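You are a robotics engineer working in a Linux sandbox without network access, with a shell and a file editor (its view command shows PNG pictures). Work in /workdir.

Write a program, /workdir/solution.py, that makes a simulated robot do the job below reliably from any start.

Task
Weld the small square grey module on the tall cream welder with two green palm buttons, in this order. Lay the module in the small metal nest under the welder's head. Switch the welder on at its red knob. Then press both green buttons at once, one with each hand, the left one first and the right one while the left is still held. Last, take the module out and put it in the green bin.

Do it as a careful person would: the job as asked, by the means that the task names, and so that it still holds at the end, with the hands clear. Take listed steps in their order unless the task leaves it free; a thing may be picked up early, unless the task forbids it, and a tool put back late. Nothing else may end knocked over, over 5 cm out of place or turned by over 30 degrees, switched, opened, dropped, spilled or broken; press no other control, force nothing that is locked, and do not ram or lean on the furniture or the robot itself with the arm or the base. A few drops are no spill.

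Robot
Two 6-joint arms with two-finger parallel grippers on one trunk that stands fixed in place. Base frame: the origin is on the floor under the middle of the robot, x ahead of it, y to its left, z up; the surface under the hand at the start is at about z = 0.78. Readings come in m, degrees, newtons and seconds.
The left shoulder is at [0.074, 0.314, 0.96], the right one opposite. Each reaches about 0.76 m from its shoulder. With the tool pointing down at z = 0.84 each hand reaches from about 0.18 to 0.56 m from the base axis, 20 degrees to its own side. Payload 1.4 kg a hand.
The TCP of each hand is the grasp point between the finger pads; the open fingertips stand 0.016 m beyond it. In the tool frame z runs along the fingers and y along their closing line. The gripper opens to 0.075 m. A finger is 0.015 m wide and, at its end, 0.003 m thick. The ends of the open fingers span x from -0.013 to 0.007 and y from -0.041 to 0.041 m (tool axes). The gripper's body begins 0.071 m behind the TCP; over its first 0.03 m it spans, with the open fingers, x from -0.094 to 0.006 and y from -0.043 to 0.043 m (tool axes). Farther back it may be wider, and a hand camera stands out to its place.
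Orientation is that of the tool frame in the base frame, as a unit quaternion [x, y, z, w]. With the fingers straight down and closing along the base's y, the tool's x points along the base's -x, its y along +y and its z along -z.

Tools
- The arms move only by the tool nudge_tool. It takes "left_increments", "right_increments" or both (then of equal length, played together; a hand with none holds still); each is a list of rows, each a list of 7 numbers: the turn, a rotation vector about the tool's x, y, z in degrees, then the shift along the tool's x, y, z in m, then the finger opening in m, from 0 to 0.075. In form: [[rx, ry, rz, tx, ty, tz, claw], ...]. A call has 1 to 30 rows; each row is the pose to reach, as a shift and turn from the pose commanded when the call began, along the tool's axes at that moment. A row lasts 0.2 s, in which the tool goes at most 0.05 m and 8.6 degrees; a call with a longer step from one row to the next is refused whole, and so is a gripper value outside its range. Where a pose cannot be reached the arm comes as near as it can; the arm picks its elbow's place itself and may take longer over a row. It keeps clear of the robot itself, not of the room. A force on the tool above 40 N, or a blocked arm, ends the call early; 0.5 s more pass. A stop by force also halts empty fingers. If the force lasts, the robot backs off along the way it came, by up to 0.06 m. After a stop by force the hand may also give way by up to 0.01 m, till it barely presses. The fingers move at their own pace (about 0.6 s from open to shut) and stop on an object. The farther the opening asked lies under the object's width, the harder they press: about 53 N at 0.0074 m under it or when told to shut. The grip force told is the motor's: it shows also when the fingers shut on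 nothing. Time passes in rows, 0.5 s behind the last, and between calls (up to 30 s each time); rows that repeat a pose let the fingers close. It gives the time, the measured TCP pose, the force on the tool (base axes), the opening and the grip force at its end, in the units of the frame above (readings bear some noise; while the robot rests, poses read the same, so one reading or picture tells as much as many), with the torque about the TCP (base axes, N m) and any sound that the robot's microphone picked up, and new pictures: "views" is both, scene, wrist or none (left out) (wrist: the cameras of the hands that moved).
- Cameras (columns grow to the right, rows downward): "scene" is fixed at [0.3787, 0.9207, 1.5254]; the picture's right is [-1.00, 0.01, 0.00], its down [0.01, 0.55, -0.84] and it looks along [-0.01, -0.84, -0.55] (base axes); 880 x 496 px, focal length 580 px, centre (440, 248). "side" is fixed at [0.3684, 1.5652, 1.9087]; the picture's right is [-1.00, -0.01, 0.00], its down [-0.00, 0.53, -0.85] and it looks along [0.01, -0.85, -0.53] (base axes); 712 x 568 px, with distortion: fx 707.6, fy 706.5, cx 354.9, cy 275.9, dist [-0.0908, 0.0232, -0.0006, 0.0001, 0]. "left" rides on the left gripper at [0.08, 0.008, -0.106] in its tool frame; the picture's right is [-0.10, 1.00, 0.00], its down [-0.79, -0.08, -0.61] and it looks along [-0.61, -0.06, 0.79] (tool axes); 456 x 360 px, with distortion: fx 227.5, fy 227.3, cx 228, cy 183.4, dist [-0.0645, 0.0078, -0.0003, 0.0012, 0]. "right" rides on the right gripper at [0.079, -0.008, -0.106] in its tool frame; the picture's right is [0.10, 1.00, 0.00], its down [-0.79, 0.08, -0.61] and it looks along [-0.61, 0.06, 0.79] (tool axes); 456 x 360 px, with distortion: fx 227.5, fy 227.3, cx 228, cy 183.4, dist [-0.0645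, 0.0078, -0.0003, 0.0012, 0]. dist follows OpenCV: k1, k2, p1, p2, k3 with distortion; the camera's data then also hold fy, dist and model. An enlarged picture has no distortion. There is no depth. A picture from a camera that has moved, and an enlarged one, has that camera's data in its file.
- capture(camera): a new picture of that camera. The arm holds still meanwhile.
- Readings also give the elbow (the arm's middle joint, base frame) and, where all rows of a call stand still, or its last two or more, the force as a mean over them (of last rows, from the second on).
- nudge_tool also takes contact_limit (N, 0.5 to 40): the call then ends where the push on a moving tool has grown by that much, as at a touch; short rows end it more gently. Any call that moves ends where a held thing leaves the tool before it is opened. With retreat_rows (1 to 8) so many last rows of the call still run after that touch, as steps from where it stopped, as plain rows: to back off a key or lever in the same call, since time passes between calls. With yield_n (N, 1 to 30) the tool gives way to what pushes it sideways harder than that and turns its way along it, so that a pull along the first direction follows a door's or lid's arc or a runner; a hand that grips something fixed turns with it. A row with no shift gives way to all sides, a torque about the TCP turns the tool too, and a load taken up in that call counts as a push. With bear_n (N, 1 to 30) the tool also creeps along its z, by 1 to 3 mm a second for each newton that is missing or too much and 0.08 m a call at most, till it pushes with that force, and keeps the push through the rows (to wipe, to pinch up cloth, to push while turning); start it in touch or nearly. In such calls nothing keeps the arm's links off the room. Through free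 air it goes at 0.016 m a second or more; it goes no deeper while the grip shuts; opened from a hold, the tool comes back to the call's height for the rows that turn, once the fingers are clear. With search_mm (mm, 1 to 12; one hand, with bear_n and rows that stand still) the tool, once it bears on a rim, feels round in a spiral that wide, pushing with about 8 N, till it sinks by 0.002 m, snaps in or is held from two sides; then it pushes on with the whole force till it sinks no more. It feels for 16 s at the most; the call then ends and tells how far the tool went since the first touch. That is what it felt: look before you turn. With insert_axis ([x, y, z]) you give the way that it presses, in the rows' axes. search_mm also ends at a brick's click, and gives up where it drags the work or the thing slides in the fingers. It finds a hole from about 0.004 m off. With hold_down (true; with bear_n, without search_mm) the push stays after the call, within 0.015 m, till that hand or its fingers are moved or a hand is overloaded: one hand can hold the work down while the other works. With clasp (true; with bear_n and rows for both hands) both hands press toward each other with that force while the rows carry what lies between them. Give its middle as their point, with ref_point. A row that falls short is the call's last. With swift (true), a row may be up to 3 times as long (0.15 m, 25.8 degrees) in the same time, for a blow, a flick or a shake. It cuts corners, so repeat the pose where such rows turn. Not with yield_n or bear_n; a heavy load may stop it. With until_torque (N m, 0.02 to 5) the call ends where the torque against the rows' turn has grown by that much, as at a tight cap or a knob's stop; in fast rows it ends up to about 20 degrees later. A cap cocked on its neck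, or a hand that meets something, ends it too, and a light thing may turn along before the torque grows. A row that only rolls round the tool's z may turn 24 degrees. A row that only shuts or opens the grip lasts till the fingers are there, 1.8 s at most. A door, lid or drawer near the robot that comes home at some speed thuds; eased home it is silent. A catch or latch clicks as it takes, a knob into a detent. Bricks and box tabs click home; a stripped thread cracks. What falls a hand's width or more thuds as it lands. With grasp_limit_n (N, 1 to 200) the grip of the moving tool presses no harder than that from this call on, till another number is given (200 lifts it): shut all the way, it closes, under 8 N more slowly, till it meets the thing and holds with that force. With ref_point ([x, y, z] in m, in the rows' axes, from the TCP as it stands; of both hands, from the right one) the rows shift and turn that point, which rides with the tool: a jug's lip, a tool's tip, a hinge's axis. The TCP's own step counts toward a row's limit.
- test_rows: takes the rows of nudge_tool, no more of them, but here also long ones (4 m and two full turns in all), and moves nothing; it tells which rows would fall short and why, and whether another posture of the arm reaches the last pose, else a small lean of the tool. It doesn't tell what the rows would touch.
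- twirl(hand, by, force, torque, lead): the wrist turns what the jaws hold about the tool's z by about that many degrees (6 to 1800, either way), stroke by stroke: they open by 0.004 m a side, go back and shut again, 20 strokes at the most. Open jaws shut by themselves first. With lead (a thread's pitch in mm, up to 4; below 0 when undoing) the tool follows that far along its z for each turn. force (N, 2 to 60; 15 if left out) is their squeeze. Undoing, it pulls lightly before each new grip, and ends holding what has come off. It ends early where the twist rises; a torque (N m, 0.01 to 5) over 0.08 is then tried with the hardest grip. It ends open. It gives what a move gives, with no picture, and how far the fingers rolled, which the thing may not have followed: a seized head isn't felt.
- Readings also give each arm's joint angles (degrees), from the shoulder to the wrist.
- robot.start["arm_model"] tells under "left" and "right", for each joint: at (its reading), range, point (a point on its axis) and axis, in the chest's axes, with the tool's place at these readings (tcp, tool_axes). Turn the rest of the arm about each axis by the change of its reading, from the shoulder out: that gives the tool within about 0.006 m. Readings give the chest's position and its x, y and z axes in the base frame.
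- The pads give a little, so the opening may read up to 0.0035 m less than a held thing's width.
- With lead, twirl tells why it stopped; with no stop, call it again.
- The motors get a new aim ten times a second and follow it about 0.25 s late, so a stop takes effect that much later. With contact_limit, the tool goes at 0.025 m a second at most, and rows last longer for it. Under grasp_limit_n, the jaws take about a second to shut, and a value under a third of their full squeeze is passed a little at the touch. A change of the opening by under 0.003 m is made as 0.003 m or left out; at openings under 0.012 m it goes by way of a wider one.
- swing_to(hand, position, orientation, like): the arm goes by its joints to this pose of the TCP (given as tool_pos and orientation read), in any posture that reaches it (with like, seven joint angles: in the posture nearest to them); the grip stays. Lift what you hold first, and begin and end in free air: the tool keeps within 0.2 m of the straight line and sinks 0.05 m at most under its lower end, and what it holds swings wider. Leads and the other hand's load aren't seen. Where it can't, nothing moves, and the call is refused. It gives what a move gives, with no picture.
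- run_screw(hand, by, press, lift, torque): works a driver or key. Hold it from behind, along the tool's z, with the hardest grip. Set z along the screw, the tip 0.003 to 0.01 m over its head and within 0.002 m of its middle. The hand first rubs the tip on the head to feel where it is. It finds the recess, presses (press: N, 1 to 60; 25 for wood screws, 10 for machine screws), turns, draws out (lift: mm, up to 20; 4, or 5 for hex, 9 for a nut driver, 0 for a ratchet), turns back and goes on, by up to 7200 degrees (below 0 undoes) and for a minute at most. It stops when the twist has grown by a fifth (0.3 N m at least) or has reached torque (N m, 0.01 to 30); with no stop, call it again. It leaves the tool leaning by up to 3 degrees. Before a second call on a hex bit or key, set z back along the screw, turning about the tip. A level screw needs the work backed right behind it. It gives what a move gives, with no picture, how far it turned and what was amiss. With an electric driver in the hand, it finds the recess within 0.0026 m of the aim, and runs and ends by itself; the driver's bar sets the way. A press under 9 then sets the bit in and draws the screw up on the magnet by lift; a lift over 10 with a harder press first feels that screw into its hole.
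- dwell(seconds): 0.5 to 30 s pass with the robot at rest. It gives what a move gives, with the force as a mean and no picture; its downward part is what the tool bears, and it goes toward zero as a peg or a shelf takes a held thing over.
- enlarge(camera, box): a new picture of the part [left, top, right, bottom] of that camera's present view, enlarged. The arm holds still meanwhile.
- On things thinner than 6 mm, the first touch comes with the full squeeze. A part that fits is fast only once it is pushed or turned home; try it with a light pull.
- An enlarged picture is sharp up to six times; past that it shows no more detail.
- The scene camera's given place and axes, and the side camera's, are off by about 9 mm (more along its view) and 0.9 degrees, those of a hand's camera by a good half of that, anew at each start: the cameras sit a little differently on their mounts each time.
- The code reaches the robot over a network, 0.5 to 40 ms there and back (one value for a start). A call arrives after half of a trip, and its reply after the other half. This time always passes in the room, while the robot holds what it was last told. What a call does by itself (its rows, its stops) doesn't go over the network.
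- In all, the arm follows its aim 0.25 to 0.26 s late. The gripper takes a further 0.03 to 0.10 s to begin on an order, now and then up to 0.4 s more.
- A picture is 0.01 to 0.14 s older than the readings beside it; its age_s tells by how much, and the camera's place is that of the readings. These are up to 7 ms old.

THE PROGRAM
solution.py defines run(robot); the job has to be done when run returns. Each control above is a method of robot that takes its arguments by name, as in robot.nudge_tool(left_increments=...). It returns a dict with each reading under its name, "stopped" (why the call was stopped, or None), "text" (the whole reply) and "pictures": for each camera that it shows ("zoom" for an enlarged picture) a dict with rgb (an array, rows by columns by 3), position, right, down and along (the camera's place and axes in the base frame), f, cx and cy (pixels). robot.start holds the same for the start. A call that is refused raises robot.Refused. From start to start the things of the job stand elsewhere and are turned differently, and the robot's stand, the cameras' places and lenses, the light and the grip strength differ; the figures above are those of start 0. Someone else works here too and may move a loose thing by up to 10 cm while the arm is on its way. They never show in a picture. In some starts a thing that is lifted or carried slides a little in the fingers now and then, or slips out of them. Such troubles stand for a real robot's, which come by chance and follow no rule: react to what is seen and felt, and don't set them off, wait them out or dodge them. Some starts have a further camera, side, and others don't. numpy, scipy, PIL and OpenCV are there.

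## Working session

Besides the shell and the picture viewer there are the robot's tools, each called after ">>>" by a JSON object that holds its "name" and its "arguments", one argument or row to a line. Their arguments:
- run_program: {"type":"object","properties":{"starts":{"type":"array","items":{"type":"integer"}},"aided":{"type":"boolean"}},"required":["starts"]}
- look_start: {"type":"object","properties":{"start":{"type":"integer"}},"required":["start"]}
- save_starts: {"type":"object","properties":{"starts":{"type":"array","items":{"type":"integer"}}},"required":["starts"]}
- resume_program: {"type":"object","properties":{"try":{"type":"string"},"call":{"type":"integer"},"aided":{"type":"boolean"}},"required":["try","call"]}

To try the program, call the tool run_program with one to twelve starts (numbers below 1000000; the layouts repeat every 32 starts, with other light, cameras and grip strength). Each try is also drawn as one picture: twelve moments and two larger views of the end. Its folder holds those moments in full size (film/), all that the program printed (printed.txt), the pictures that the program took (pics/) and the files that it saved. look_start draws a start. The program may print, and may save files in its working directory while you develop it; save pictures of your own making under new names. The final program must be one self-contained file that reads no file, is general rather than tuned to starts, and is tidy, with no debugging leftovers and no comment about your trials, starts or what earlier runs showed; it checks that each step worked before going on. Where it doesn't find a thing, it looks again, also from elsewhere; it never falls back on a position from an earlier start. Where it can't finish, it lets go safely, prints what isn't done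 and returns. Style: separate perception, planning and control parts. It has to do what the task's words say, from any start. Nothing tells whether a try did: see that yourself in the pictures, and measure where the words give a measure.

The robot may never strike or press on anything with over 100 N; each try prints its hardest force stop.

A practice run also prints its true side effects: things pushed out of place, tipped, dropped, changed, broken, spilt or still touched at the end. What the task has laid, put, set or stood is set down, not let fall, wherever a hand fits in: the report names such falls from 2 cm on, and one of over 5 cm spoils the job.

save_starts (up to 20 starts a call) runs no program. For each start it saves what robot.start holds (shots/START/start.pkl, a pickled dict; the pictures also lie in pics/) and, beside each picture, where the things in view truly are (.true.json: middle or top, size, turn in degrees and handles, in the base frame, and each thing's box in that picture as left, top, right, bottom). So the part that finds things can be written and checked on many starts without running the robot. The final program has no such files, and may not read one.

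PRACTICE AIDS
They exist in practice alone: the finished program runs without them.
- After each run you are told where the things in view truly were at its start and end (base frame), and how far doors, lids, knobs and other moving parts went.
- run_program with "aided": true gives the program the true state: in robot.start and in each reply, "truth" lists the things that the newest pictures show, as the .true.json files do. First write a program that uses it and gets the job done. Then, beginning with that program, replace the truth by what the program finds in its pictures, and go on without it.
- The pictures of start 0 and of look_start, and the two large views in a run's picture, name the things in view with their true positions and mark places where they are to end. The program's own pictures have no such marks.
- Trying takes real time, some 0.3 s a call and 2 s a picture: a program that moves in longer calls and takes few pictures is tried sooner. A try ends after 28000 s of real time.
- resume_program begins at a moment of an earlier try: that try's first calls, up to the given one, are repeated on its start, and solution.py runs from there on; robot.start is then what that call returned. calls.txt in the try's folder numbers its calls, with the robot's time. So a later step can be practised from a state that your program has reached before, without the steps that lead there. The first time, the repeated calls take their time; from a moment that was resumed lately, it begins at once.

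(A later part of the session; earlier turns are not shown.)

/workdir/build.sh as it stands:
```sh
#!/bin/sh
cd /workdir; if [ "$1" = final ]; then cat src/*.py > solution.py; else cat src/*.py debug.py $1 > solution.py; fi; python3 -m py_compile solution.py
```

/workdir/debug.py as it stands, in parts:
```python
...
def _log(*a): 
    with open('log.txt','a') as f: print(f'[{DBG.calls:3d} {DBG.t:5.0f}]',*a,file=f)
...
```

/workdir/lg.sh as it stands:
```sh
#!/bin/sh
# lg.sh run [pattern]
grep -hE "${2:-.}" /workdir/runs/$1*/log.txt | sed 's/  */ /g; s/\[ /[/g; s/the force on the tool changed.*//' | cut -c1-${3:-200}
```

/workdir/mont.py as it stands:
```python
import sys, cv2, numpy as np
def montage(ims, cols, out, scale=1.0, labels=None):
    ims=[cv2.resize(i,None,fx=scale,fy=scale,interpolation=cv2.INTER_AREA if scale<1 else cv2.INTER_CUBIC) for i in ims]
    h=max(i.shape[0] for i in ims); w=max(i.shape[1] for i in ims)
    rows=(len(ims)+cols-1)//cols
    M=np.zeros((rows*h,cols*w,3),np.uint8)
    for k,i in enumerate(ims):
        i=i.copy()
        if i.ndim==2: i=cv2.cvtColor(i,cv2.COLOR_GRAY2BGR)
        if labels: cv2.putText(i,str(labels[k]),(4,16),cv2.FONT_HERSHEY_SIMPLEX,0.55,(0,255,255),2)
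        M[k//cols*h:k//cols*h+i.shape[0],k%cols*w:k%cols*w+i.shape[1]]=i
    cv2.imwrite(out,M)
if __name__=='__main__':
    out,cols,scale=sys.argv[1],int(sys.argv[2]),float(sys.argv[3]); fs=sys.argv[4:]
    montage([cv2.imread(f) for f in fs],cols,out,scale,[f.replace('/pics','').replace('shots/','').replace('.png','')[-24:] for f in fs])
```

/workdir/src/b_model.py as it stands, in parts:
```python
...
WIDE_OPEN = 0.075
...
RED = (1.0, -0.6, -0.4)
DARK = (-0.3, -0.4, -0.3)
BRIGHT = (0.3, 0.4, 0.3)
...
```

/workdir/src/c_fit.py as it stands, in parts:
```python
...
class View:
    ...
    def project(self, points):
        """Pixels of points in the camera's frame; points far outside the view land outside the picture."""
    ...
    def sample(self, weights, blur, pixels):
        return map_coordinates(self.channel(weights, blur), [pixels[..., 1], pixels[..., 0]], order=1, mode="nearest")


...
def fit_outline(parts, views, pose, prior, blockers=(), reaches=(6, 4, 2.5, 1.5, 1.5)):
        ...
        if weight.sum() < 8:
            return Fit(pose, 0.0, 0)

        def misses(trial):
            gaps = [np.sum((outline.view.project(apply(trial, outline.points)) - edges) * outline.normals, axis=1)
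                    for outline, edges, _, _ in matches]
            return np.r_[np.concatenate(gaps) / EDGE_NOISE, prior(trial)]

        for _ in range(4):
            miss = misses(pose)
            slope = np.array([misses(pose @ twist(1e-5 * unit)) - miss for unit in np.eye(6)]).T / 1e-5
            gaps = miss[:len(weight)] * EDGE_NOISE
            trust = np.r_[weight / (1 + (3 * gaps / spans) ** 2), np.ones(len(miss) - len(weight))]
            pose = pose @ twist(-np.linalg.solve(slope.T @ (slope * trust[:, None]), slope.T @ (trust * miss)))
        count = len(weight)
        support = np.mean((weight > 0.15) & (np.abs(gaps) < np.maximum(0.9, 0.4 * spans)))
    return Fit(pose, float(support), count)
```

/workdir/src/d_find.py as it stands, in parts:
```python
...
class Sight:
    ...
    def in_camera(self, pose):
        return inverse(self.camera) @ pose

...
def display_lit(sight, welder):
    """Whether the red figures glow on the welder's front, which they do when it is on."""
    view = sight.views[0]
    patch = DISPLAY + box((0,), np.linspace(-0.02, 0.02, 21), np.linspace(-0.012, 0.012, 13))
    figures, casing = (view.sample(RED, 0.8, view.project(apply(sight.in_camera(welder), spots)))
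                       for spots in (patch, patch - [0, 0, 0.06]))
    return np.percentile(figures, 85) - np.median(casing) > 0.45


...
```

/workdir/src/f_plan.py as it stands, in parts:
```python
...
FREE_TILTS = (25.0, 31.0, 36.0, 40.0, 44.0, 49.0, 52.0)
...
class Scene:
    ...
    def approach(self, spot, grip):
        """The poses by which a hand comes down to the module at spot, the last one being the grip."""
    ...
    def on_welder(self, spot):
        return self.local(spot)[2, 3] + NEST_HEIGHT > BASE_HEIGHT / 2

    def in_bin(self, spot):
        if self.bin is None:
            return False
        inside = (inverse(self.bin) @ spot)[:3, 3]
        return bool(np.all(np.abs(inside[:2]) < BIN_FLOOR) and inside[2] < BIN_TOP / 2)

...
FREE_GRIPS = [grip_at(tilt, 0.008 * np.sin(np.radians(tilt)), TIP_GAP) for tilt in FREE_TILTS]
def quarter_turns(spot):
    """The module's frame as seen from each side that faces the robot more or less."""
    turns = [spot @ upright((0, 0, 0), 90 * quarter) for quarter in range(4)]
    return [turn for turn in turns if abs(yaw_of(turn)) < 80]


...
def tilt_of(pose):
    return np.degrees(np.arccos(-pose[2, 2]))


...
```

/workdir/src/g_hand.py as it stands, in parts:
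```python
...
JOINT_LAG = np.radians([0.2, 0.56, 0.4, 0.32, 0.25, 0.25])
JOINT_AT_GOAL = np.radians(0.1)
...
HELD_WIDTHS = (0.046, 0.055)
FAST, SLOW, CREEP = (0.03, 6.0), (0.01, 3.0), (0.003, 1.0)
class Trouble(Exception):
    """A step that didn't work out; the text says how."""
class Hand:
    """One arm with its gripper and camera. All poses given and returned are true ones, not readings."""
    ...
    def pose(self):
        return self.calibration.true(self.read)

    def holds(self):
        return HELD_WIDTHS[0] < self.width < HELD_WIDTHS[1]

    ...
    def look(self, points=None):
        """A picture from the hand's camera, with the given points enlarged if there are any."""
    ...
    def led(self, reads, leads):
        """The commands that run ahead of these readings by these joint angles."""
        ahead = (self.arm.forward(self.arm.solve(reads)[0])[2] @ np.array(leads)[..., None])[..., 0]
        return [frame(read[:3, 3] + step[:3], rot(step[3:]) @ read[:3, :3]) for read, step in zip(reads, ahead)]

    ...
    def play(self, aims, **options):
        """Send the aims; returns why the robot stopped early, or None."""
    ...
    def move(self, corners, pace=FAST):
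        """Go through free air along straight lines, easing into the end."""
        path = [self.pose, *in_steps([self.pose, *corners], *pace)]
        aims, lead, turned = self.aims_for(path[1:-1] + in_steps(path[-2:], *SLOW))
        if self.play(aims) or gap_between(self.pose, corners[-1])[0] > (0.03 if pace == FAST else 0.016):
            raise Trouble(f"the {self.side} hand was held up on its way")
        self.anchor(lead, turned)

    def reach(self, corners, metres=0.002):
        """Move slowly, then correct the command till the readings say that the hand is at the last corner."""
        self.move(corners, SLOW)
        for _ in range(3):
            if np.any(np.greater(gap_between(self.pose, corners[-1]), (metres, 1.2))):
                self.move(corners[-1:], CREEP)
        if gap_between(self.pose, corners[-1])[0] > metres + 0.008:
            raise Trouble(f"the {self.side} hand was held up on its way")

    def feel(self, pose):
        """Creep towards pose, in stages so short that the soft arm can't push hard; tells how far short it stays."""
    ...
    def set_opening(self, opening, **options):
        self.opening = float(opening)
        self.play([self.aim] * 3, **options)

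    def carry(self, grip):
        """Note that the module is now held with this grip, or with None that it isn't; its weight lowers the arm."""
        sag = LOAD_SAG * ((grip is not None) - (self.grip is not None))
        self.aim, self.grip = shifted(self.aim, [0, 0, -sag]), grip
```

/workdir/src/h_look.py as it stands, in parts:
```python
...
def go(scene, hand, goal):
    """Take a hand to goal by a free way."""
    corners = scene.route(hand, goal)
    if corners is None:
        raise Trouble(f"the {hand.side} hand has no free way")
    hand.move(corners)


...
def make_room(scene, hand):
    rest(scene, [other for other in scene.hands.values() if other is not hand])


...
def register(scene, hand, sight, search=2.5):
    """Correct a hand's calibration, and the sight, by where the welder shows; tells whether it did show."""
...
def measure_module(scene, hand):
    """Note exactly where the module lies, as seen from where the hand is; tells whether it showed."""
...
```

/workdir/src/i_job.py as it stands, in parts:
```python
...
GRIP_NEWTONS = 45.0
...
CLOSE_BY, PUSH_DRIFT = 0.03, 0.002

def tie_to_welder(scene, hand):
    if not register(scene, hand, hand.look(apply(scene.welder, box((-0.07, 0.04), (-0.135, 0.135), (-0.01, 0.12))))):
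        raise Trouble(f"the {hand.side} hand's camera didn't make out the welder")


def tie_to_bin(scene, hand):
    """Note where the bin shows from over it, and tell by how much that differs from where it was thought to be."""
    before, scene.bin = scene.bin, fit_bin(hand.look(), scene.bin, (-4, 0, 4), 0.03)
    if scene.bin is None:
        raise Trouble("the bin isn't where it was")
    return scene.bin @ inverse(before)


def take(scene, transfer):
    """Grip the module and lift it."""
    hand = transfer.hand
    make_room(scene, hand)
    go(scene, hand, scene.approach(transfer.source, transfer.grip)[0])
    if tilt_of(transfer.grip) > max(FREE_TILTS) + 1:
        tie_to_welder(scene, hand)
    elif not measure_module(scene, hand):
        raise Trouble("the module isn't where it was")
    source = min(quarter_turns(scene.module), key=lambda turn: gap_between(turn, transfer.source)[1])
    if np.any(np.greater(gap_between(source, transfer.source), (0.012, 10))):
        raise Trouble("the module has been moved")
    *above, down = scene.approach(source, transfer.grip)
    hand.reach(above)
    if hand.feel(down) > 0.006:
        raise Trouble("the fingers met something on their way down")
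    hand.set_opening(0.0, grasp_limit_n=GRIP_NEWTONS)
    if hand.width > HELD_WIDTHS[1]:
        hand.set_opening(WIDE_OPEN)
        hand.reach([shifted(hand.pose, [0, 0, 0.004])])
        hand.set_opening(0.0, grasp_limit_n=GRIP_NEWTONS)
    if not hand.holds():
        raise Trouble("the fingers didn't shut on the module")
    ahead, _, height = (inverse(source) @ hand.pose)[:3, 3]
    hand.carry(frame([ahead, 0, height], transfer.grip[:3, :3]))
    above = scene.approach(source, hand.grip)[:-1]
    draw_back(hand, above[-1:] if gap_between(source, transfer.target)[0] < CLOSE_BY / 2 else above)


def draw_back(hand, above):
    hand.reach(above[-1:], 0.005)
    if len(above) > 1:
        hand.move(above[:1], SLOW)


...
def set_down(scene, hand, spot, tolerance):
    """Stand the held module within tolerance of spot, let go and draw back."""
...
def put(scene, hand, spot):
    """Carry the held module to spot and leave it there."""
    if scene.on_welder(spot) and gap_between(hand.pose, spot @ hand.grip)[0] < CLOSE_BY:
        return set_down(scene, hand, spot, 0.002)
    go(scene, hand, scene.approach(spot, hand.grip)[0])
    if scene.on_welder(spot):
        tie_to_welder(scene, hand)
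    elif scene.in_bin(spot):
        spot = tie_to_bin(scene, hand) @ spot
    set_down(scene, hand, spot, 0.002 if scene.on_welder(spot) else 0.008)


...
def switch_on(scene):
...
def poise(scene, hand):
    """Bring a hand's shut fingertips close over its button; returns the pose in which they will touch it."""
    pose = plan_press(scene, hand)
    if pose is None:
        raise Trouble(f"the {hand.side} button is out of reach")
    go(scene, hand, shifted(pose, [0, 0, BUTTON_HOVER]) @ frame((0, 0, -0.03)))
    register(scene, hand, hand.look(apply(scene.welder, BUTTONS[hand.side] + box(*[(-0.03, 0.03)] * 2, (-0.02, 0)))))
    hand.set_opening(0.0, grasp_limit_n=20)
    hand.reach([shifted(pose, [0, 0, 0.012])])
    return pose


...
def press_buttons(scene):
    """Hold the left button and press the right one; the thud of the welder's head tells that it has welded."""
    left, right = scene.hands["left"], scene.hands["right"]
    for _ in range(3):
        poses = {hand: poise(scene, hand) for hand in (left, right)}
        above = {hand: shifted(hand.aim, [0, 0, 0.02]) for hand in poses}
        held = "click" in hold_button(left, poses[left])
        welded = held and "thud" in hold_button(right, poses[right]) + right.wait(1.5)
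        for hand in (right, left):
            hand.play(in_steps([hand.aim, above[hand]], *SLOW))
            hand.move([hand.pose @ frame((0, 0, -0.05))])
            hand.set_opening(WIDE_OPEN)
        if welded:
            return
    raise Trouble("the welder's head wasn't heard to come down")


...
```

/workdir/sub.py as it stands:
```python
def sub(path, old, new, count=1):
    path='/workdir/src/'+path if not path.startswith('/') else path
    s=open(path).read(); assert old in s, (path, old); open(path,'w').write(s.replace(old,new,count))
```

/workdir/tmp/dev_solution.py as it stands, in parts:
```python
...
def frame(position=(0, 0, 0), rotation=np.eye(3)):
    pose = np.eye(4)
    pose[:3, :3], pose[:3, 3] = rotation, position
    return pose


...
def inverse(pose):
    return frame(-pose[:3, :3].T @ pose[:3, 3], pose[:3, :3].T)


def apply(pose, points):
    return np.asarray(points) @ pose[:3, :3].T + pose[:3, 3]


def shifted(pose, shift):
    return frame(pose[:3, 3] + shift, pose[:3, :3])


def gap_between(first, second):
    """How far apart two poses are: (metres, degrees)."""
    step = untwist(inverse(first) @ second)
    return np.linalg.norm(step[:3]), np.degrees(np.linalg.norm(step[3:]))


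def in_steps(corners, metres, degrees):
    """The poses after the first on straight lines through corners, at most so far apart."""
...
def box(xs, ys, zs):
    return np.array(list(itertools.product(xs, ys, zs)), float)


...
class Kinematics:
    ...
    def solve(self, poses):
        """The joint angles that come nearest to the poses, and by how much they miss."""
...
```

```bash
cd /workdir && python3 - <<'EOF'
from sub import sub
sub('g_hand.py','''        for _ in range(3):
            if np.any(np.greater(gap_between(self.pose, corners[-1]), (metres, 1.2))):
                self.move(corners[-1:], CREEP)
        if gap_between(self.pose, corners[-1])[0] > metres + 0.008:
            raise Trouble(f"the {self.side} hand was held up on its way")
''','''        for _ in range(4):
            if np.any(np.greater(gap_between(self.pose, corners[-1]), (metres, 1.2))):
                self.correct(corners[-1])
        if gap_between(self.pose, corners[-1])[0] > metres + 0.006:
            raise Trouble(f"the {self.side} hand was held up on its way")

    def correct(self, pose):
        """Move the command by what the hand misses, and take up most of the play of joints that have to turn round."""
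        read = self.calibration.read(pose)
        aim, now, goal = self.arm.solve([self.aim, self.read, read])[0]
        way = np.sign(goal - now) * (np.abs(goal - now) > JOINT_AT_GOAL)
        kick = way * np.clip(0.5 * JOINT_LAG - way * (aim - now), 0, 1.5 * JOINT_LAG)
        self.play(in_steps([self.aim, *self.led([read @ inverse(self.read) @ self.aim], [kick])], 0.005, 1.5))
''')
sub('b_model.py','DARK = (','GLOW = (2.0, -1.0, 0.0)\nDARK = (')
sub('d_find.py','view.sample(RED, 0.8, view.project(apply(sight.in_camera(welder), spots)))','view.sample(GLOW, 0.8, view.project(apply(sight.in_camera(welder), spots)))')
sub('d_find.py','np.median(casing) > 0.45','np.median(casing) > 0.55')
s=open('src/i_job.py').read()
a=s.index('def tie_to_welder'); b=s.index('def tie_to_bin')
s=s[:a]+'''def tie_to_welder(scene, hand):
    """Correct a hand's calibration by a close look at the welder; tells whether it showed."""
    return register(scene, hand, hand.look(apply(scene.welder, box((-0.07, 0.04), (-0.135, 0.135), (-0.01, 0.12)))))


def face_nest(scene, hand, pose):
    """Go to a pose before the nest, and tie the hand to the welder there or else from a little higher."""
    for rise in (0, 0.02, 0.04):
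        go(scene, hand, shifted(pose, [-rise, 0, rise]))
        if tie_to_welder(scene, hand):
            return hand.move([pose], SLOW) if rise else None
    raise Trouble(f"the {hand.side} hand's camera didn't make out the welder")


'''+s[b:]
a=s.index('def take('); b=s.index('def draw_back')
s=s[:a]+'''def hover(scene, transfer):
    """Bring the open hand near the module for a last look; returns the module's frame as it shows then.

    The flattest grips bring the camera down to the table, so for them the module is seen from a steeper pose.
    """
    hand, flat = transfer.hand, tilt_of(transfer.grip) > max(FREE_TILTS) + 1
    make_room(scene, hand)
    if flat and scene.on_welder(transfer.source):
        face_nest(scene, hand, scene.approach(transfer.source, transfer.grip)[0])
        return transfer.source
    go(scene, hand, scene.approach(transfer.source, FREE_GRIPS[-1] if flat else transfer.grip)[0])
    if not measure_module(scene, hand):
        raise Trouble("the module isn't where it was")
    source = min(quarter_turns(scene.module), key=lambda turn: gap_between(turn, transfer.source)[1])
    if np.any(np.greater(gap_between(source, transfer.source), (0.012, 10))):
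        raise Trouble("the module has been moved")
    if flat:
        hand.move(scene.approach(source, transfer.grip)[:1], SLOW)
        tie_to_welder(scene, hand)
    return source


def take(scene, transfer):
    """Grip the module and lift it."""
    hand, source = transfer.hand, hover(scene, transfer)
    *above, down = scene.approach(source, transfer.grip)
    hand.reach(above)
    if hand.feel(down) > 0.007:
        raise Trouble("the fingers met something on their way down")
    hand.set_opening(0.0, grasp_limit_n=GRIP_NEWTONS)
    if hand.width > HELD_WIDTHS[1]:
        hand.set_opening(WIDE_OPEN)
        hand.reach([shifted(hand.pose, [0, 0, 0.004])])
        hand.set_opening(0.0, grasp_limit_n=GRIP_NEWTONS)
    if not hand.holds():
        raise Trouble("the fingers didn't shut on the module")
    ahead, _, height = (inverse(source) @ hand.pose)[:3, 3]
    hand.carry(frame([ahead, 0, height], transfer.grip[:3, :3]))
    above = scene.approach(source, hand.grip)[:-1]
    draw_back(hand, above[-1:] if gap_between(source, transfer.target)[0] < CLOSE_BY / 2 else above)


'''+s[b:]
open('src/i_job.py','w').write(s)
sub('i_job.py','''    go(scene, hand, scene.approach(spot, hand.grip)[0])
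    if scene.on_welder(spot):
        tie_to_welder(scene, hand)
    elif scene.in_bin(spot):
        spot = tie_to_bin(scene, hand) @ spot
    set_down(scene, hand, spot, 0.002 if scene.on_welder(spot) else 0.008)
''','''    if scene.on_welder(spot):
        face_nest(scene, hand, scene.approach(spot, hand.grip)[0])
        return set_down(scene, hand, spot, 0.002)
    go(scene, hand, scene.approach(spot, hand.grip)[0])
    set_down(scene, hand, tie_to_bin(scene, hand) @ spot if scene.in_bin(spot) else spot, 0.008)
''')
sub('i_job.py','hand.reach([shifted(pose, [0, 0, 0.012])])','hand.reach([shifted(pose, [0, 0, 0.012])], 0.004)')
sub('i_job.py','''        if welded:
            return
''','''        if welded:
            return
        switch_on(scene)
''')
s=open('debug.py').read()
s+='''
_co=Hand.correct
def _cor(self,pose):
    r0=self.read; _co(self,pose); _log('   correct',self.side,'read+',(self.read[:3,3]-r0[:3,3])*1e3,'miss',(self.pose[:3,3]-pose[:3,3])*1e3,f'{gap_between(self.pose,pose)[1]:.1f}')
Hand.correct=_cor
'''
open('debug.py','w').write(s)
EOF
./build.sh
```

```text
(no output)
```

>>> {"name": "run_program", "arguments": {
  "starts": [12,2,15,10,18,1,5,6],
  "aided": true
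}}

```text
start 12: the program ran to its end; ended at 200 s after 189 calls; force stops 0; side effects: none; picture: runs/027_start12/film.png
truly, at the start (base frame, m): switch module middle [0.67, 0.217, 0.79], turned -4.0 degrees; ultrasonic welder nest top [0.69, 0.0, 0.825], turned -90.0 degrees; ultrasonic welder power switch middle [0.639, 0.0, 1.07], turned to -0.0 degrees (shut 0.0, open 90.0); ultrasonic welder left palm button middle [0.64, 0.115, 0.822], slid to -0.0 (shut 0.0, open 0.004); ultrasonic welder right palm button middle [0.64, -0.115, 0.822], slid to -0.0 (shut 0.0, open 0.004); parts bin middle [0.683, -0.312, 0.81], turned 161.0 degrees; insulating tape middle [0.713, 0.36, 0.789], turned 0.0 degrees; ultrasonic welder tool middle [0.69, 0.0, 0.91], slid to -0.0 (shut 0.0, open 0.012); ultrasonic welder ram middle [0.69, 0.0, 1.008], slid to -0.0 (shut 0.0, open 0.06)
truly, at the end (base frame, m): switch module middle [0.555, 0.082, 0.79], turned 0.0 degrees; ultrasonic welder nest top [0.69, 0.0, 0.825], turned -90.0 degrees; ultrasonic welder power switch middle [0.639, 0.0, 1.07], turned to -0.0 degrees (shut 0.0, open 90.0); ultrasonic welder left palm button middle [0.64, 0.115, 0.822], slid to -0.0 (shut 0.0, open 0.004); ultrasonic welder right palm button middle [0.64, -0.115, 0.822], slid to -0.0 (shut 0.0, open 0.004); parts bin middle [0.683, -0.312, 0.81], turned 161.0 degrees
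truly, parts that move: ultrasonic welder power switch turns from 0 (shut) to 90 (open) degrees: -0 at the start, -0 to -0 on the way, -0 at the end; ultrasonic welder left palm button slides from 0 (shut) to 4 (open) mm: -0 at the start, -0 to -0 on the way, -0 at the end; ultrasonic welder right palm button slides from 0 (shut) to 4 (open) mm: -0 at the start, -0 to -0 on the way, -0 at the end; ultrasonic welder tool slides from 0 (shut) to 12 (open) mm: -0 at the start, -0 to -0 on the way, -0 at the end; ultrasonic welder ram slides from 0 (shut) to 60 (open) mm: -0 at the start, -0 to -0 on the way, -0 at the end
Trying again: the module isn't where it was.
Trying again: the module isn't where it was.
Trying again: the module isn't where it was.
Trying again: the module isn't where it was.
Trying again: the module isn't where it was.
Trying again: the module isn't where it was.
Trying again: the module isn't where it was.
Trying again: the module isn't where it was.
Trying again: the module isn't where it was.
Trying again: the module isn't where it was.
Trying again: the module isn't where it was.
Stopped: the module couldn't be brought there. Not done: lay the module in the nest; switch the welder on; press both green buttons; put the module in the green bin.

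start 2: the program ran to its end; ended at 477 s after 350 calls; force stops 0; side effects: none; picture: runs/027_start2/film.png
truly, at the start (base frame, m): switch module middle [0.586, 0.26, 0.79], turned -144.0 degrees; ultrasonic welder nest top [0.69, 0.0, 0.825], turned -90.0 degrees; ultrasonic welder power switch middle [0.639, 0.0, 1.07], turned to -0.0 degrees (shut 0.0, open 90.0); ultrasonic welder left palm button middle [0.64, 0.115, 0.822], slid to -0.0 (shut 0.0, open 0.004); ultrasonic welder right palm button middle [0.64, -0.115, 0.822], slid to -0.0 (shut 0.0, open 0.004); parts bin middle [0.636, -0.27, 0.81], turned -33.0 degrees; insulating tape middle [0.653, 0.36, 0.789], turned 0.0 degrees; ultrasonic welder tool middle [0.69, 0.0, 0.91], slid to -0.0 (shut 0.0, open 0.012); ultrasonic welder ram middle [0.69, 0.0, 1.008], slid to -0.0 (shut 0.0, open 0.06)
truly, at the end (base frame, m): switch module middle [0.58, -0.229, 0.81], turned 140.0 degrees; ultrasonic welder nest top [0.69, 0.0, 0.825], turned -90.0 degrees; ultrasonic welder power switch middle [0.639, 0.0, 1.07], turned to 90.0 degrees (shut 0.0, open 90.0); ultrasonic welder left palm button middle [0.64, 0.115, 0.822], slid to -0.0 (shut 0.0, open 0.004); ultrasonic welder right palm button middle [0.64, -0.115, 0.822], slid to -0.0 (shut 0.0, open 0.004); parts bin middle [0.604, -0.297, 0.81], turned -30.0 degrees; insulating tape middle [0.653, 0.36, 0.789], turned 0.0 degrees
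truly, parts that move: ultrasonic welder power switch turns from 0 (shut) to 90 (open) degrees: -0 at the start, -0 to 90 on the way, 90 at the end; ultrasonic welder left palm button slides from 0 (shut) to 4 (open) mm: -0 at the start, -0 to 4 on the way, -0 at the end; ultrasonic welder right palm button slides from 0 (shut) to 4 (open) mm: -0 at the start, -0 to 4 on the way, -0 at the end; ultrasonic welder tool slides from 0 (shut) to 12 (open) mm: -0 at the start, -0 to 6.8 on the way, -0 at the end; ultrasonic welder ram slides from 0 (shut) to 60 (open) mm: -0 at the start, -0 to 60 on the way, -0 at the end
Trying again: the module slipped out of the fingers.
Trying again: the module slipped out of the fingers.
Done: lay the module in the nest.
Done: switch the welder on.
Done: press both green buttons.
Trying again: the bin isn't where it was.
Stopped: the module couldn't be found. Not done: put the module in the green bin.

start 15: the program ran to its end; ended at 384 s after 295 calls; force stops 0; side effects: none; picture: runs/027_start15/film.png
truly, at the start (base frame, m): switch module middle [0.509, 0.275, 0.79], turned -127.0 degrees; ultrasonic welder nest top [0.64, 0.0, 0.825], turned -90.0 degrees; ultrasonic welder power switch middle [0.589, 0.0, 1.07], turned to -0.0 degrees (shut 0.0, open 90.0); ultrasonic welder left palm button middle [0.59, 0.115, 0.822], slid to -0.0 (shut 0.0, open 0.004); ultrasonic welder right palm button middle [0.59, -0.115, 0.822], slid to -0.0 (shut 0.0, open 0.004); parts bin middle [0.553, -0.261, 0.81], turned 94.0 degrees; insulating tape middle [0.605, 0.36, 0.789], turned 0.0 degrees; ultrasonic welder tool middle [0.64, 0.0, 0.91], slid to -0.0 (shut 0.0, open 0.012); ultrasonic welder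 ram middle [0.64, 0.0, 1.008], slid to -0.0 (shut 0.0, open 0.06)
truly, at the end (base frame, m): switch module middle [0.499, -0.198, 0.79], turned -91.0 degrees; ultrasonic welder nest top [0.64, 0.0, 0.825], turned -90.0 degrees; ultrasonic welder power switch middle [0.589, 0.0, 1.07], turned to 90.0 degrees (shut 0.0, open 90.0); ultrasonic welder left palm button middle [0.59, 0.115, 0.822], slid to -0.0 (shut 0.0, open 0.004); ultrasonic welder right palm button middle [0.59, -0.115, 0.822], slid to -0.0 (shut 0.0, open 0.004); parts bin middle [0.543, -0.348, 0.81], turned 95.0 degrees; insulating tape middle [0.605, 0.36, 0.789], turned 0.0 degrees
truly, parts that move: ultrasonic welder power switch turns from 0 (shut) to 90 (open) degrees: -0 at the start, -0 to 90 on the way, 90 at the end; ultrasonic welder left palm button slides from 0 (shut) to 4 (open) mm: -0 at the start, -0 to 4 on the way, -0 at the end; ultrasonic welder right palm button slides from 0 (shut) to 4 (open) mm: -0 at the start, -0 to 4 on the way, -0 at the end; ultrasonic welder tool slides from 0 (shut) to 12 (open) mm: -0 at the start, -0 to 6.8 on the way, -0 at the end; ultrasonic welder ram slides from 0 (shut) to 60 (open) mm: -0 at the start, -0 to 60 on the way, -0 at the end
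Trying again: the module slipped out of the fingers.
Done: lay the module in the nest.
Done: switch the welder on.
Done: press both green buttons.
Trying again: the bin isn't where it was.
Stopped: the module couldn't be brought there. Not done: put the module in the green bin.

start 10: the program ran to its end; ended at 203 s after 199 calls; force stops 0; side effects: none; picture: runs/027_start10/film.png
truly, at the start (base frame, m): switch module middle [0.693, 0.307, 0.79], turned -179.0 degrees; ultrasonic welder nest top [0.69, 0.0, 0.825], turned -90.0 degrees; ultrasonic welder power switch middle [0.639, 0.0, 1.07], turned to -0.0 degrees (shut 0.0, open 90.0); ultrasonic welder left palm button middle [0.64, 0.115, 0.822], slid to -0.0 (shut 0.0, open 0.004); ultrasonic welder right palm button middle [0.64, -0.115, 0.822], slid to -0.0 (shut 0.0, open 0.004); parts bin middle [0.606, -0.244, 0.81], turned -37.0 degrees; insulating tape middle [0.59, 0.431, 0.789], turned 0.0 degrees; ultrasonic welder tool middle [0.69, 0.0, 0.91], slid to -0.0 (shut 0.0, open 0.012); ultrasonic welder ram middle [0.69, 0.0, 1.008], slid to -0.0 (shut 0.0, open 0.06)
truly, at the end (base frame, m): switch module middle [0.557, 0.081, 0.79], turned -180.0 degrees; ultrasonic welder nest top [0.69, 0.0, 0.825], turned -90.0 degrees; ultrasonic welder power switch middle [0.639, 0.0, 1.07], turned to -0.0 degrees (shut 0.0, open 90.0); ultrasonic welder left palm button middle [0.64, 0.115, 0.822], slid to -0.0 (shut 0.0, open 0.004); ultrasonic welder right palm button middle [0.64, -0.115, 0.822], slid to -0.0 (shut 0.0, open 0.004); parts bin middle [0.606, -0.244, 0.81], turned -37.0 degrees; insulating tape middle [0.59, 0.431, 0.789], turned 0.0 degrees
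truly, parts that move: ultrasonic welder power switch turns from 0 (shut) to 90 (open) degrees: -0 at the start, -0 to -0 on the way, -0 at the end; ultrasonic welder left palm button slides from 0 (shut) to 4 (open) mm: -0 at the start, -0 to -0 on the way, -0 at the end; ultrasonic welder right palm button slides from 0 (shut) to 4 (open) mm: -0 at the start, -0 to -0 on the way, -0 at the end; ultrasonic welder tool slides from 0 (shut) to 12 (open) mm: -0 at the start, -0 to -0 on the way, -0 at the end; ultrasonic welder ram slides from 0 (shut) to 60 (open) mm: -0 at the start, -0 to -0 on the way, -0 at the end
Trying again: the module isn't where it was.
Trying again: the module isn't where it was.
Trying again: the module isn't where it was.
Trying again: the module isn't where it was.
Trying again: the module isn't where it was.
Trying again: the module isn't where it was.
Trying again: the module isn't where it was.
Trying again: the module isn't where it was.
Trying again: the module isn't where it was.
Trying again: the module isn't where it was.
Trying again: the module isn't where it was.
Stopped: the module couldn't be brought there. Not done: lay the module in the nest; switch the welder on; press both green buttons; put the module in the green bin.

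start 18: the program ran to its end; ended at 215 s after 166 calls; force stops 0; side effects: none; picture: runs/027_start18/film.png
truly, at the start (base frame, m): switch module middle [0.687, 0.386, 0.79], turned 0.0 degrees; ultrasonic welder nest top [0.69, 0.05, 0.825], turned -90.0 degrees; ultrasonic welder power switch middle [0.639, 0.05, 1.07], turned to -0.0 degrees (shut 0.0, open 90.0); ultrasonic welder left palm button middle [0.64, 0.165, 0.822], slid to -0.0 (shut 0.0, open 0.004); ultrasonic welder right palm button middle [0.64, -0.065, 0.822], slid to -0.0 (shut 0.0, open 0.004); parts bin middle [0.685, -0.224, 0.81], turned -151.0 degrees; ultrasonic welder tool middle [0.69, 0.05, 0.91], slid to -0.0 (shut 0.0, open 0.012); insulating tape middle [0.775, 0.41, 0.789], turned 0.0 degrees; ultrasonic welder ram middle [0.69, 0.05, 1.008], slid to -0.0 (shut 0.0, open 0.06)
truly, at the end (base frame, m): switch module middle [0.688, 0.05, 0.835], turned 1.0 degrees; ultrasonic welder nest top [0.69, 0.05, 0.825], turned -90.0 degrees; ultrasonic welder power switch middle [0.639, 0.05, 1.07], turned to 89.2 degrees (shut 0.0, open 90.0); ultrasonic welder left palm button middle [0.64, 0.165, 0.822], slid to -0.0 (shut 0.0, open 0.004); ultrasonic welder right palm button middle [0.64, -0.065, 0.822], slid to -0.0 (shut 0.0, open 0.004); parts bin middle [0.685, -0.224, 0.81], turned -151.0 degrees
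truly, parts that move: ultrasonic welder power switch turns from 0 (shut) to 90 (open) degrees: -0 at the start, -0 to 89.4 on the way, 89.2 at the end; ultrasonic welder left palm button slides from 0 (shut) to 4 (open) mm: -0 at the start, -0 to -0 on the way, -0 at the end; ultrasonic welder right palm button slides from 0 (shut) to 4 (open) mm: -0 at the start, -0 to -0 on the way, -0 at the end; ultrasonic welder tool slides from 0 (shut) to 12 (open) mm: -0 at the start, -0 to -0 on the way, -0 at the end; ultrasonic welder ram slides from 0 (shut) to 60 (open) mm: -0 at the start, -0 to -0 on the way, -0 at the end
Done: lay the module in the nest.
Stopped: the right hand was held up on its way. Not done: switch the welder on; press both green buttons; put the module in the green bin.
The right hand wasn't drawn back: the right hand was held up on its way.

start 1: the program ran to its end; ended at 274 s after 202 calls; force stops 0; side effects: none; picture: runs/027_start1/film.png
truly, at the start (base frame, m): switch module middle [0.587, 0.342, 0.79], turned -106.0 degrees; ultrasonic welder nest top [0.69, 0.05, 0.825], turned -90.0 degrees; ultrasonic welder power switch middle [0.639, 0.05, 1.07], turned to -0.0 degrees (shut 0.0, open 90.0); ultrasonic welder left palm button middle [0.64, 0.165, 0.822], slid to -0.0 (shut 0.0, open 0.004); ultrasonic welder right palm button middle [0.64, -0.065, 0.822], slid to -0.0 (shut 0.0, open 0.004); parts bin middle [0.644, -0.261, 0.81], turned 170.0 degrees; insulating tape middle [0.59, 0.475, 0.789], turned 0.0 degrees
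truly, at the end (base frame, m): switch module middle [0.599, -0.252, 0.794], turned -100.0 degrees; ultrasonic welder nest top [0.69, 0.05, 0.825], turned -90.0 degrees; ultrasonic welder power switch middle [0.639, 0.05, 1.07], turned to 90.0 degrees (shut 0.0, open 90.0); ultrasonic welder left palm button middle [0.64, 0.165, 0.822], slid to -0.0 (shut 0.0, open 0.004); ultrasonic welder right palm button middle [0.64, -0.065, 0.822], slid to -0.0 (shut 0.0, open 0.004); parts bin middle [0.644, -0.261, 0.81], turned 170.0 degrees; insulating tape middle [0.59, 0.475, 0.789], turned 0.0 degrees
truly, parts that move: ultrasonic welder power switch turns from 0 (shut) to 90 (open) degrees: -0 at the start, -0 to 90 on the way, 90 at the end; ultrasonic welder left palm button slides from 0 (shut) to 4 (open) mm: -0 at the start, -0 to 4 on the way, -0 at the end; ultrasonic welder right palm button slides from 0 (shut) to 4 (open) mm: -0 at the start, -0 to 4 on the way, -0 at the end; ultrasonic welder tool slides from 0 (shut) to 12 (open) mm: -0 at the start, -0 to 6.8 on the way, -0 at the end; ultrasonic welder ram slides from 0 (shut) to 60 (open) mm: -0 at the start, -0 to 60 on the way, -0 at the end
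Trying again: the module isn't where it was.
Done: lay the module in the nest.
Done: switch the welder on.
Done: press both green buttons.
Done: put the module in the green bin.

start 5: the program ran to its end; ended at 308 s after 228 calls; force stops 0; side effects: none; picture: runs/027_start5/film.png
truly, at the start (base frame, m): switch module middle [0.49, 0.116, 0.79], turned -80.0 degrees; ultrasonic welder nest top [0.64, 0.0, 0.825], turned -90.0 degrees; ultrasonic welder power switch middle [0.589, 0.0, 1.07], turned to -0.0 degrees (shut 0.0, open 90.0); ultrasonic welder left palm button middle [0.59, 0.115, 0.822], slid to -0.0 (shut 0.0, open 0.004); ultrasonic welder right palm button middle [0.59, -0.115, 0.822], slid to -0.0 (shut 0.0, open 0.004); parts bin middle [0.548, -0.345, 0.81], turned 73.0 degrees; insulating tape middle [0.54, 0.297, 0.789], turned 0.0 degrees; ultrasonic welder tool middle [0.64, 0.0, 0.91], slid to -0.0 (shut 0.0, open 0.012); ultrasonic welder ram middle [0.64, 0.0, 1.008], slid to -0.0 (shut 0.0, open 0.06)
truly, at the end (base frame, m): switch module middle [0.501, -0.2, 0.79], turned -90.0 degrees; ultrasonic welder nest top [0.64, 0.0, 0.825], turned -90.0 degrees; ultrasonic welder power switch middle [0.589, 0.0, 1.07], turned to 90.0 degrees (shut 0.0, open 90.0); ultrasonic welder left palm button middle [0.59, 0.115, 0.822], slid to -0.0 (shut 0.0, open 0.004); ultrasonic welder right palm button middle [0.59, -0.115, 0.822], slid to -0.0 (shut 0.0, open 0.004); parts bin middle [0.62, -0.301, 0.81], turned 73.0 degrees; insulating tape middle [0.54, 0.297, 0.789], turned 0.0 degrees
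truly, parts that move: ultrasonic welder power switch turns from 0 (shut) to 90 (open) degrees: -0 at the start, -0 to 90 on the way, 90 at the end; ultrasonic welder left palm button slides from 0 (shut) to 4 (open) mm: -0 at the start, -0 to 4 on the way, -0 at the end; ultrasonic welder right palm button slides from 0 (shut) to 4 (open) mm: -0 at the start, -0 to 4 on the way, -0 at the end; ultrasonic welder tool slides from 0 (shut) to 12 (open) mm: -0 at the start, -0 to 6.8 on the way, -0 at the end; ultrasonic welder ram slides from 0 (shut) to 60 (open) mm: -0 at the start, -0 to 60 on the way, -0 at the end
Done: lay the module in the nest.
Done: switch the welder on.
Done: press both green buttons.
Trying again: the bin isn't where it was.
Stopped: the module couldn't be brought there. Not done: put the module in the green bin.

start 6: the program ran to its end; ended at 336 s after 251 calls; force stops 0; side effects: none; picture: runs/027_start6/film.png
truly, at the start (base frame, m): switch module middle [0.535, 0.188, 0.79], turned 62.0 degrees; ultrasonic welder nest top [0.69, 0.1, 0.825], turned -90.0 degrees; ultrasonic welder power switch middle [0.639, 0.1, 1.07], turned to -0.0 degrees (shut 0.0, open 90.0); ultrasonic welder left palm button middle [0.64, 0.215, 0.822], slid to -0.0 (shut 0.0, open 0.004); ultrasonic welder right palm button middle [0.64, -0.015, 0.822], slid to -0.0 (shut 0.0, open 0.004); parts bin middle [0.589, -0.207, 0.81], turned 17.0 degrees; insulating tape middle [0.59, 0.373, 0.789], turned 0.0 degrees; ultrasonic welder tool middle [0.69, 0.1, 0.91], slid to -0.0 (shut 0.0, open 0.012); ultrasonic welder ram middle [0.69, 0.1, 1.008], slid to -0.0 (shut 0.0, open 0.06); cross screwdriver middle [0.65, -0.63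, 0.795], turned 15.0 degrees
truly, at the end (base frame, m): switch module middle [0.587, -0.198, 0.794], turned 121.0 degrees; ultrasonic welder nest top [0.69, 0.1, 0.825], turned -90.0 degrees; ultrasonic welder power switch middle [0.639, 0.1, 1.07], turned to 90.0 degrees (shut 0.0, open 90.0); ultrasonic welder left palm button middle [0.64, 0.215, 0.822], slid to -0.0 (shut 0.0, open 0.004); ultrasonic welder right palm button middle [0.64, -0.015, 0.822], slid to -0.0 (shut 0.0, open 0.004); parts bin middle [0.591, -0.214, 0.81], turned 16.0 degrees; insulating tape middle [0.59, 0.373, 0.789], turned 0.0 degrees
truly, parts that move: ultrasonic welder power switch turns from 0 (shut) to 90 (open) degrees: -0 at the start, -0 to 90 on the way, 90 at the end; ultrasonic welder left palm button slides from 0 (shut) to 4 (open) mm: -0 at the start, -0 to 4 on the way, -0 at the end; ultrasonic welder right palm button slides from 0 (shut) to 4 (open) mm: -0 at the start, -0 to 3 on the way, -0 at the end; ultrasonic welder tool slides from 0 (shut) to 12 (open) mm: -0 at the start, -0 to 6.8 on the way, -0 at the end; ultrasonic welder ram slides from 0 (shut) to 60 (open) mm: -0 at the start, -0 to 60 on the way, -0 at the end
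Trying again: the module slipped out of the fingers.
Done: lay the module in the nest.
Done: switch the welder on.
Done: press both green buttons.
Trying again: the module slipped out of the fingers.
Trying again: the module slipped out of the fingers.
Done: put the module in the green bin.
```

```bash
cd /workdir && ./lg.sh 027_start12 . 170 | grep -m2 -B4 'Trying'; echo; ./lg.sh 027_start1/ . 170 | grep -m1 -B3 'Trying'; echo; ./lg.sh 027_start18 . 170 | sed -n '/Done: lay/,$p'; python3 mont.py tmp/a.png 1 0.8 $(ls runs/027_start12/f*fit_module.jpg | sed -n 6p) $(ls runs/027_start10/f*fit_module.jpg | tail -2 | head -1)
```

```text
[61 80] PLAN left tilt 67 yaw 0 -> [0. 0. 0.] 0 cost 2.2 edge -0.20599999999999996 room 27.5 9.299999999999999
[62 83] go<hover left read+ [47.8 -8.9 -32.6] miss [-0.5 -0.8 2.7]
[65 84] f17 fit_welder sup 0.67 n 237 [-0.5 -2.5 -0.4 -0.1 -0.1 -0.3]
[65 84] f18 fit_module sup 0.62 n 541 at [-137.5 81.3 -41.5] 0.8 tilt 0.8 err [-2.5 -0.7 3.5] 0.8 true [-135. 82. -45.] 0.0 tilt 0
[65 84] PRINT Trying again: the module isn't where it was.
--
[72 90] PLAN left tilt 67 yaw 0 -> [0. 0. 0.] 0 cost 2.2 edge -0.20599999999999996 room 27.5 9.299999999999999
[73 93] go<hover left read+ [51. -17.3 -34.9] miss [1.1 -1.8 2.6]
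[76 94] f21 fit_welder sup 0.70 n 225 [0.4 -0. 0.1 -0.1 -0.1 0. ]
[76 94] f22 fit_module sup 0.63 n 545 at [-137.8 81.2 -41.5] 0.7 tilt 0.9 err [-2.8 -0.8 3.5] 0.7 true [-135. 82. -45.] 0.0 tilt 0
[76 94] PRINT Trying again: the module isn't where it was.


[121 150] PRINT Done: lay the module in the nest.
[122 154] go<rest left read+ [-331.2 271.1 53.8] miss [-0.1 -0.5 -0.6]
[123 159] go<switch_on right read+ [268.8 444.5 69.6] miss [1.1 -0.9 -0.2]
[124 160] opening right 0.04 -> 0.04
[127 161] f27 fit_welder sup 0.49 n 221 [-8.3 -10.5 8.9 -0.1 -1.1 -2. ]
[128 163] reach<turn_knob right read+ [35.2 1. 0.6] miss [0.9 0.2 1.1]
[130 165] feel right short 10.6 miss [-10.6 -0.3 0. ] rot [2. 1.3 -0.9] TRUE [-2. 0. 0.] yaw 1 tilt 0
[131 167] opening right 0.0 -> 0.0248
[132 169] opening right 0.04 -> 0.04
[134 172] reach<switch_on right read+ [-5.4 1.2 15.2] miss [1.2 -0.1 -4.1]
[137 173] f28 fit_welder sup 0.18 n 175 [-0. 0. -0.8 -0.4 0.1 -0.1]
[138 175] reach<turn_knob right read+ [32.7 -0.2 5.4] miss [-1.2 -0.2 1.4]
[140 177] feel right short 10.9 miss [-10.8 -0.4 1.5] rot [1.8 1.3 -1.1] TRUE [-2. 0. 0.] yaw 1 tilt 0
[141 178] opening right 0.0 -> 0.0248
[142 180] opening right 0.04 -> 0.04
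[144 183] reach<switch_on right read+ [-5.6 -0.3 13. ] miss [0.9 -0.2 -6.1]
[145 184] correct right read+ [-0.8 -0.1 5.5] miss [0.1 -0.3 -0.6] 0.5
[148 185] f29 fit_welder sup 0.12 n 172 [0.7 1. 0.2 -0.3 -0.1 0.1]
[149 186] reach<turn_knob right read+ [34.3 -1. 4.8] miss [-0.6 -1.2 4. ]
[150 187] correct right read+ [1.1 3.6 -3.2] miss [0.5 2.4 0.8] 0.2
[151 188] correct right read+ [0.7 -2.2 -0.3] miss [1.2 0.2 0.5] 0.4
[153 190] feel right short 10.7 miss [-10.7 0.5 2.2] rot [1.8 1.1 -0.7] TRUE [-2. 0. 0.] yaw 1 tilt 0
[155 196] opening right 0.0 -> 0.0112
[156 199] STOPPED stopped in row 8 (right hand): the arm was blocked (hand on something outside); the commanded pose is now the measured one
[156 199] TEXT heard: click
[157 200] opening right 0.04 -> 0.04
[159 205] PRINT Stopped: the right hand was held up on its way. Not done: switch the welder on; press both green buttons; put the module in the green bin.
[161 207] opening left 0.075 -> 0.075
[164 210] opening right 0.075 -> 0.075
[166 215] PRINT The right hand wasn't drawn back: the right hand was held up on its way.
[166 215] END cpu 13.144266518grep: /workdir/runs/027_start1/*/log.txt: No such file or directory
```

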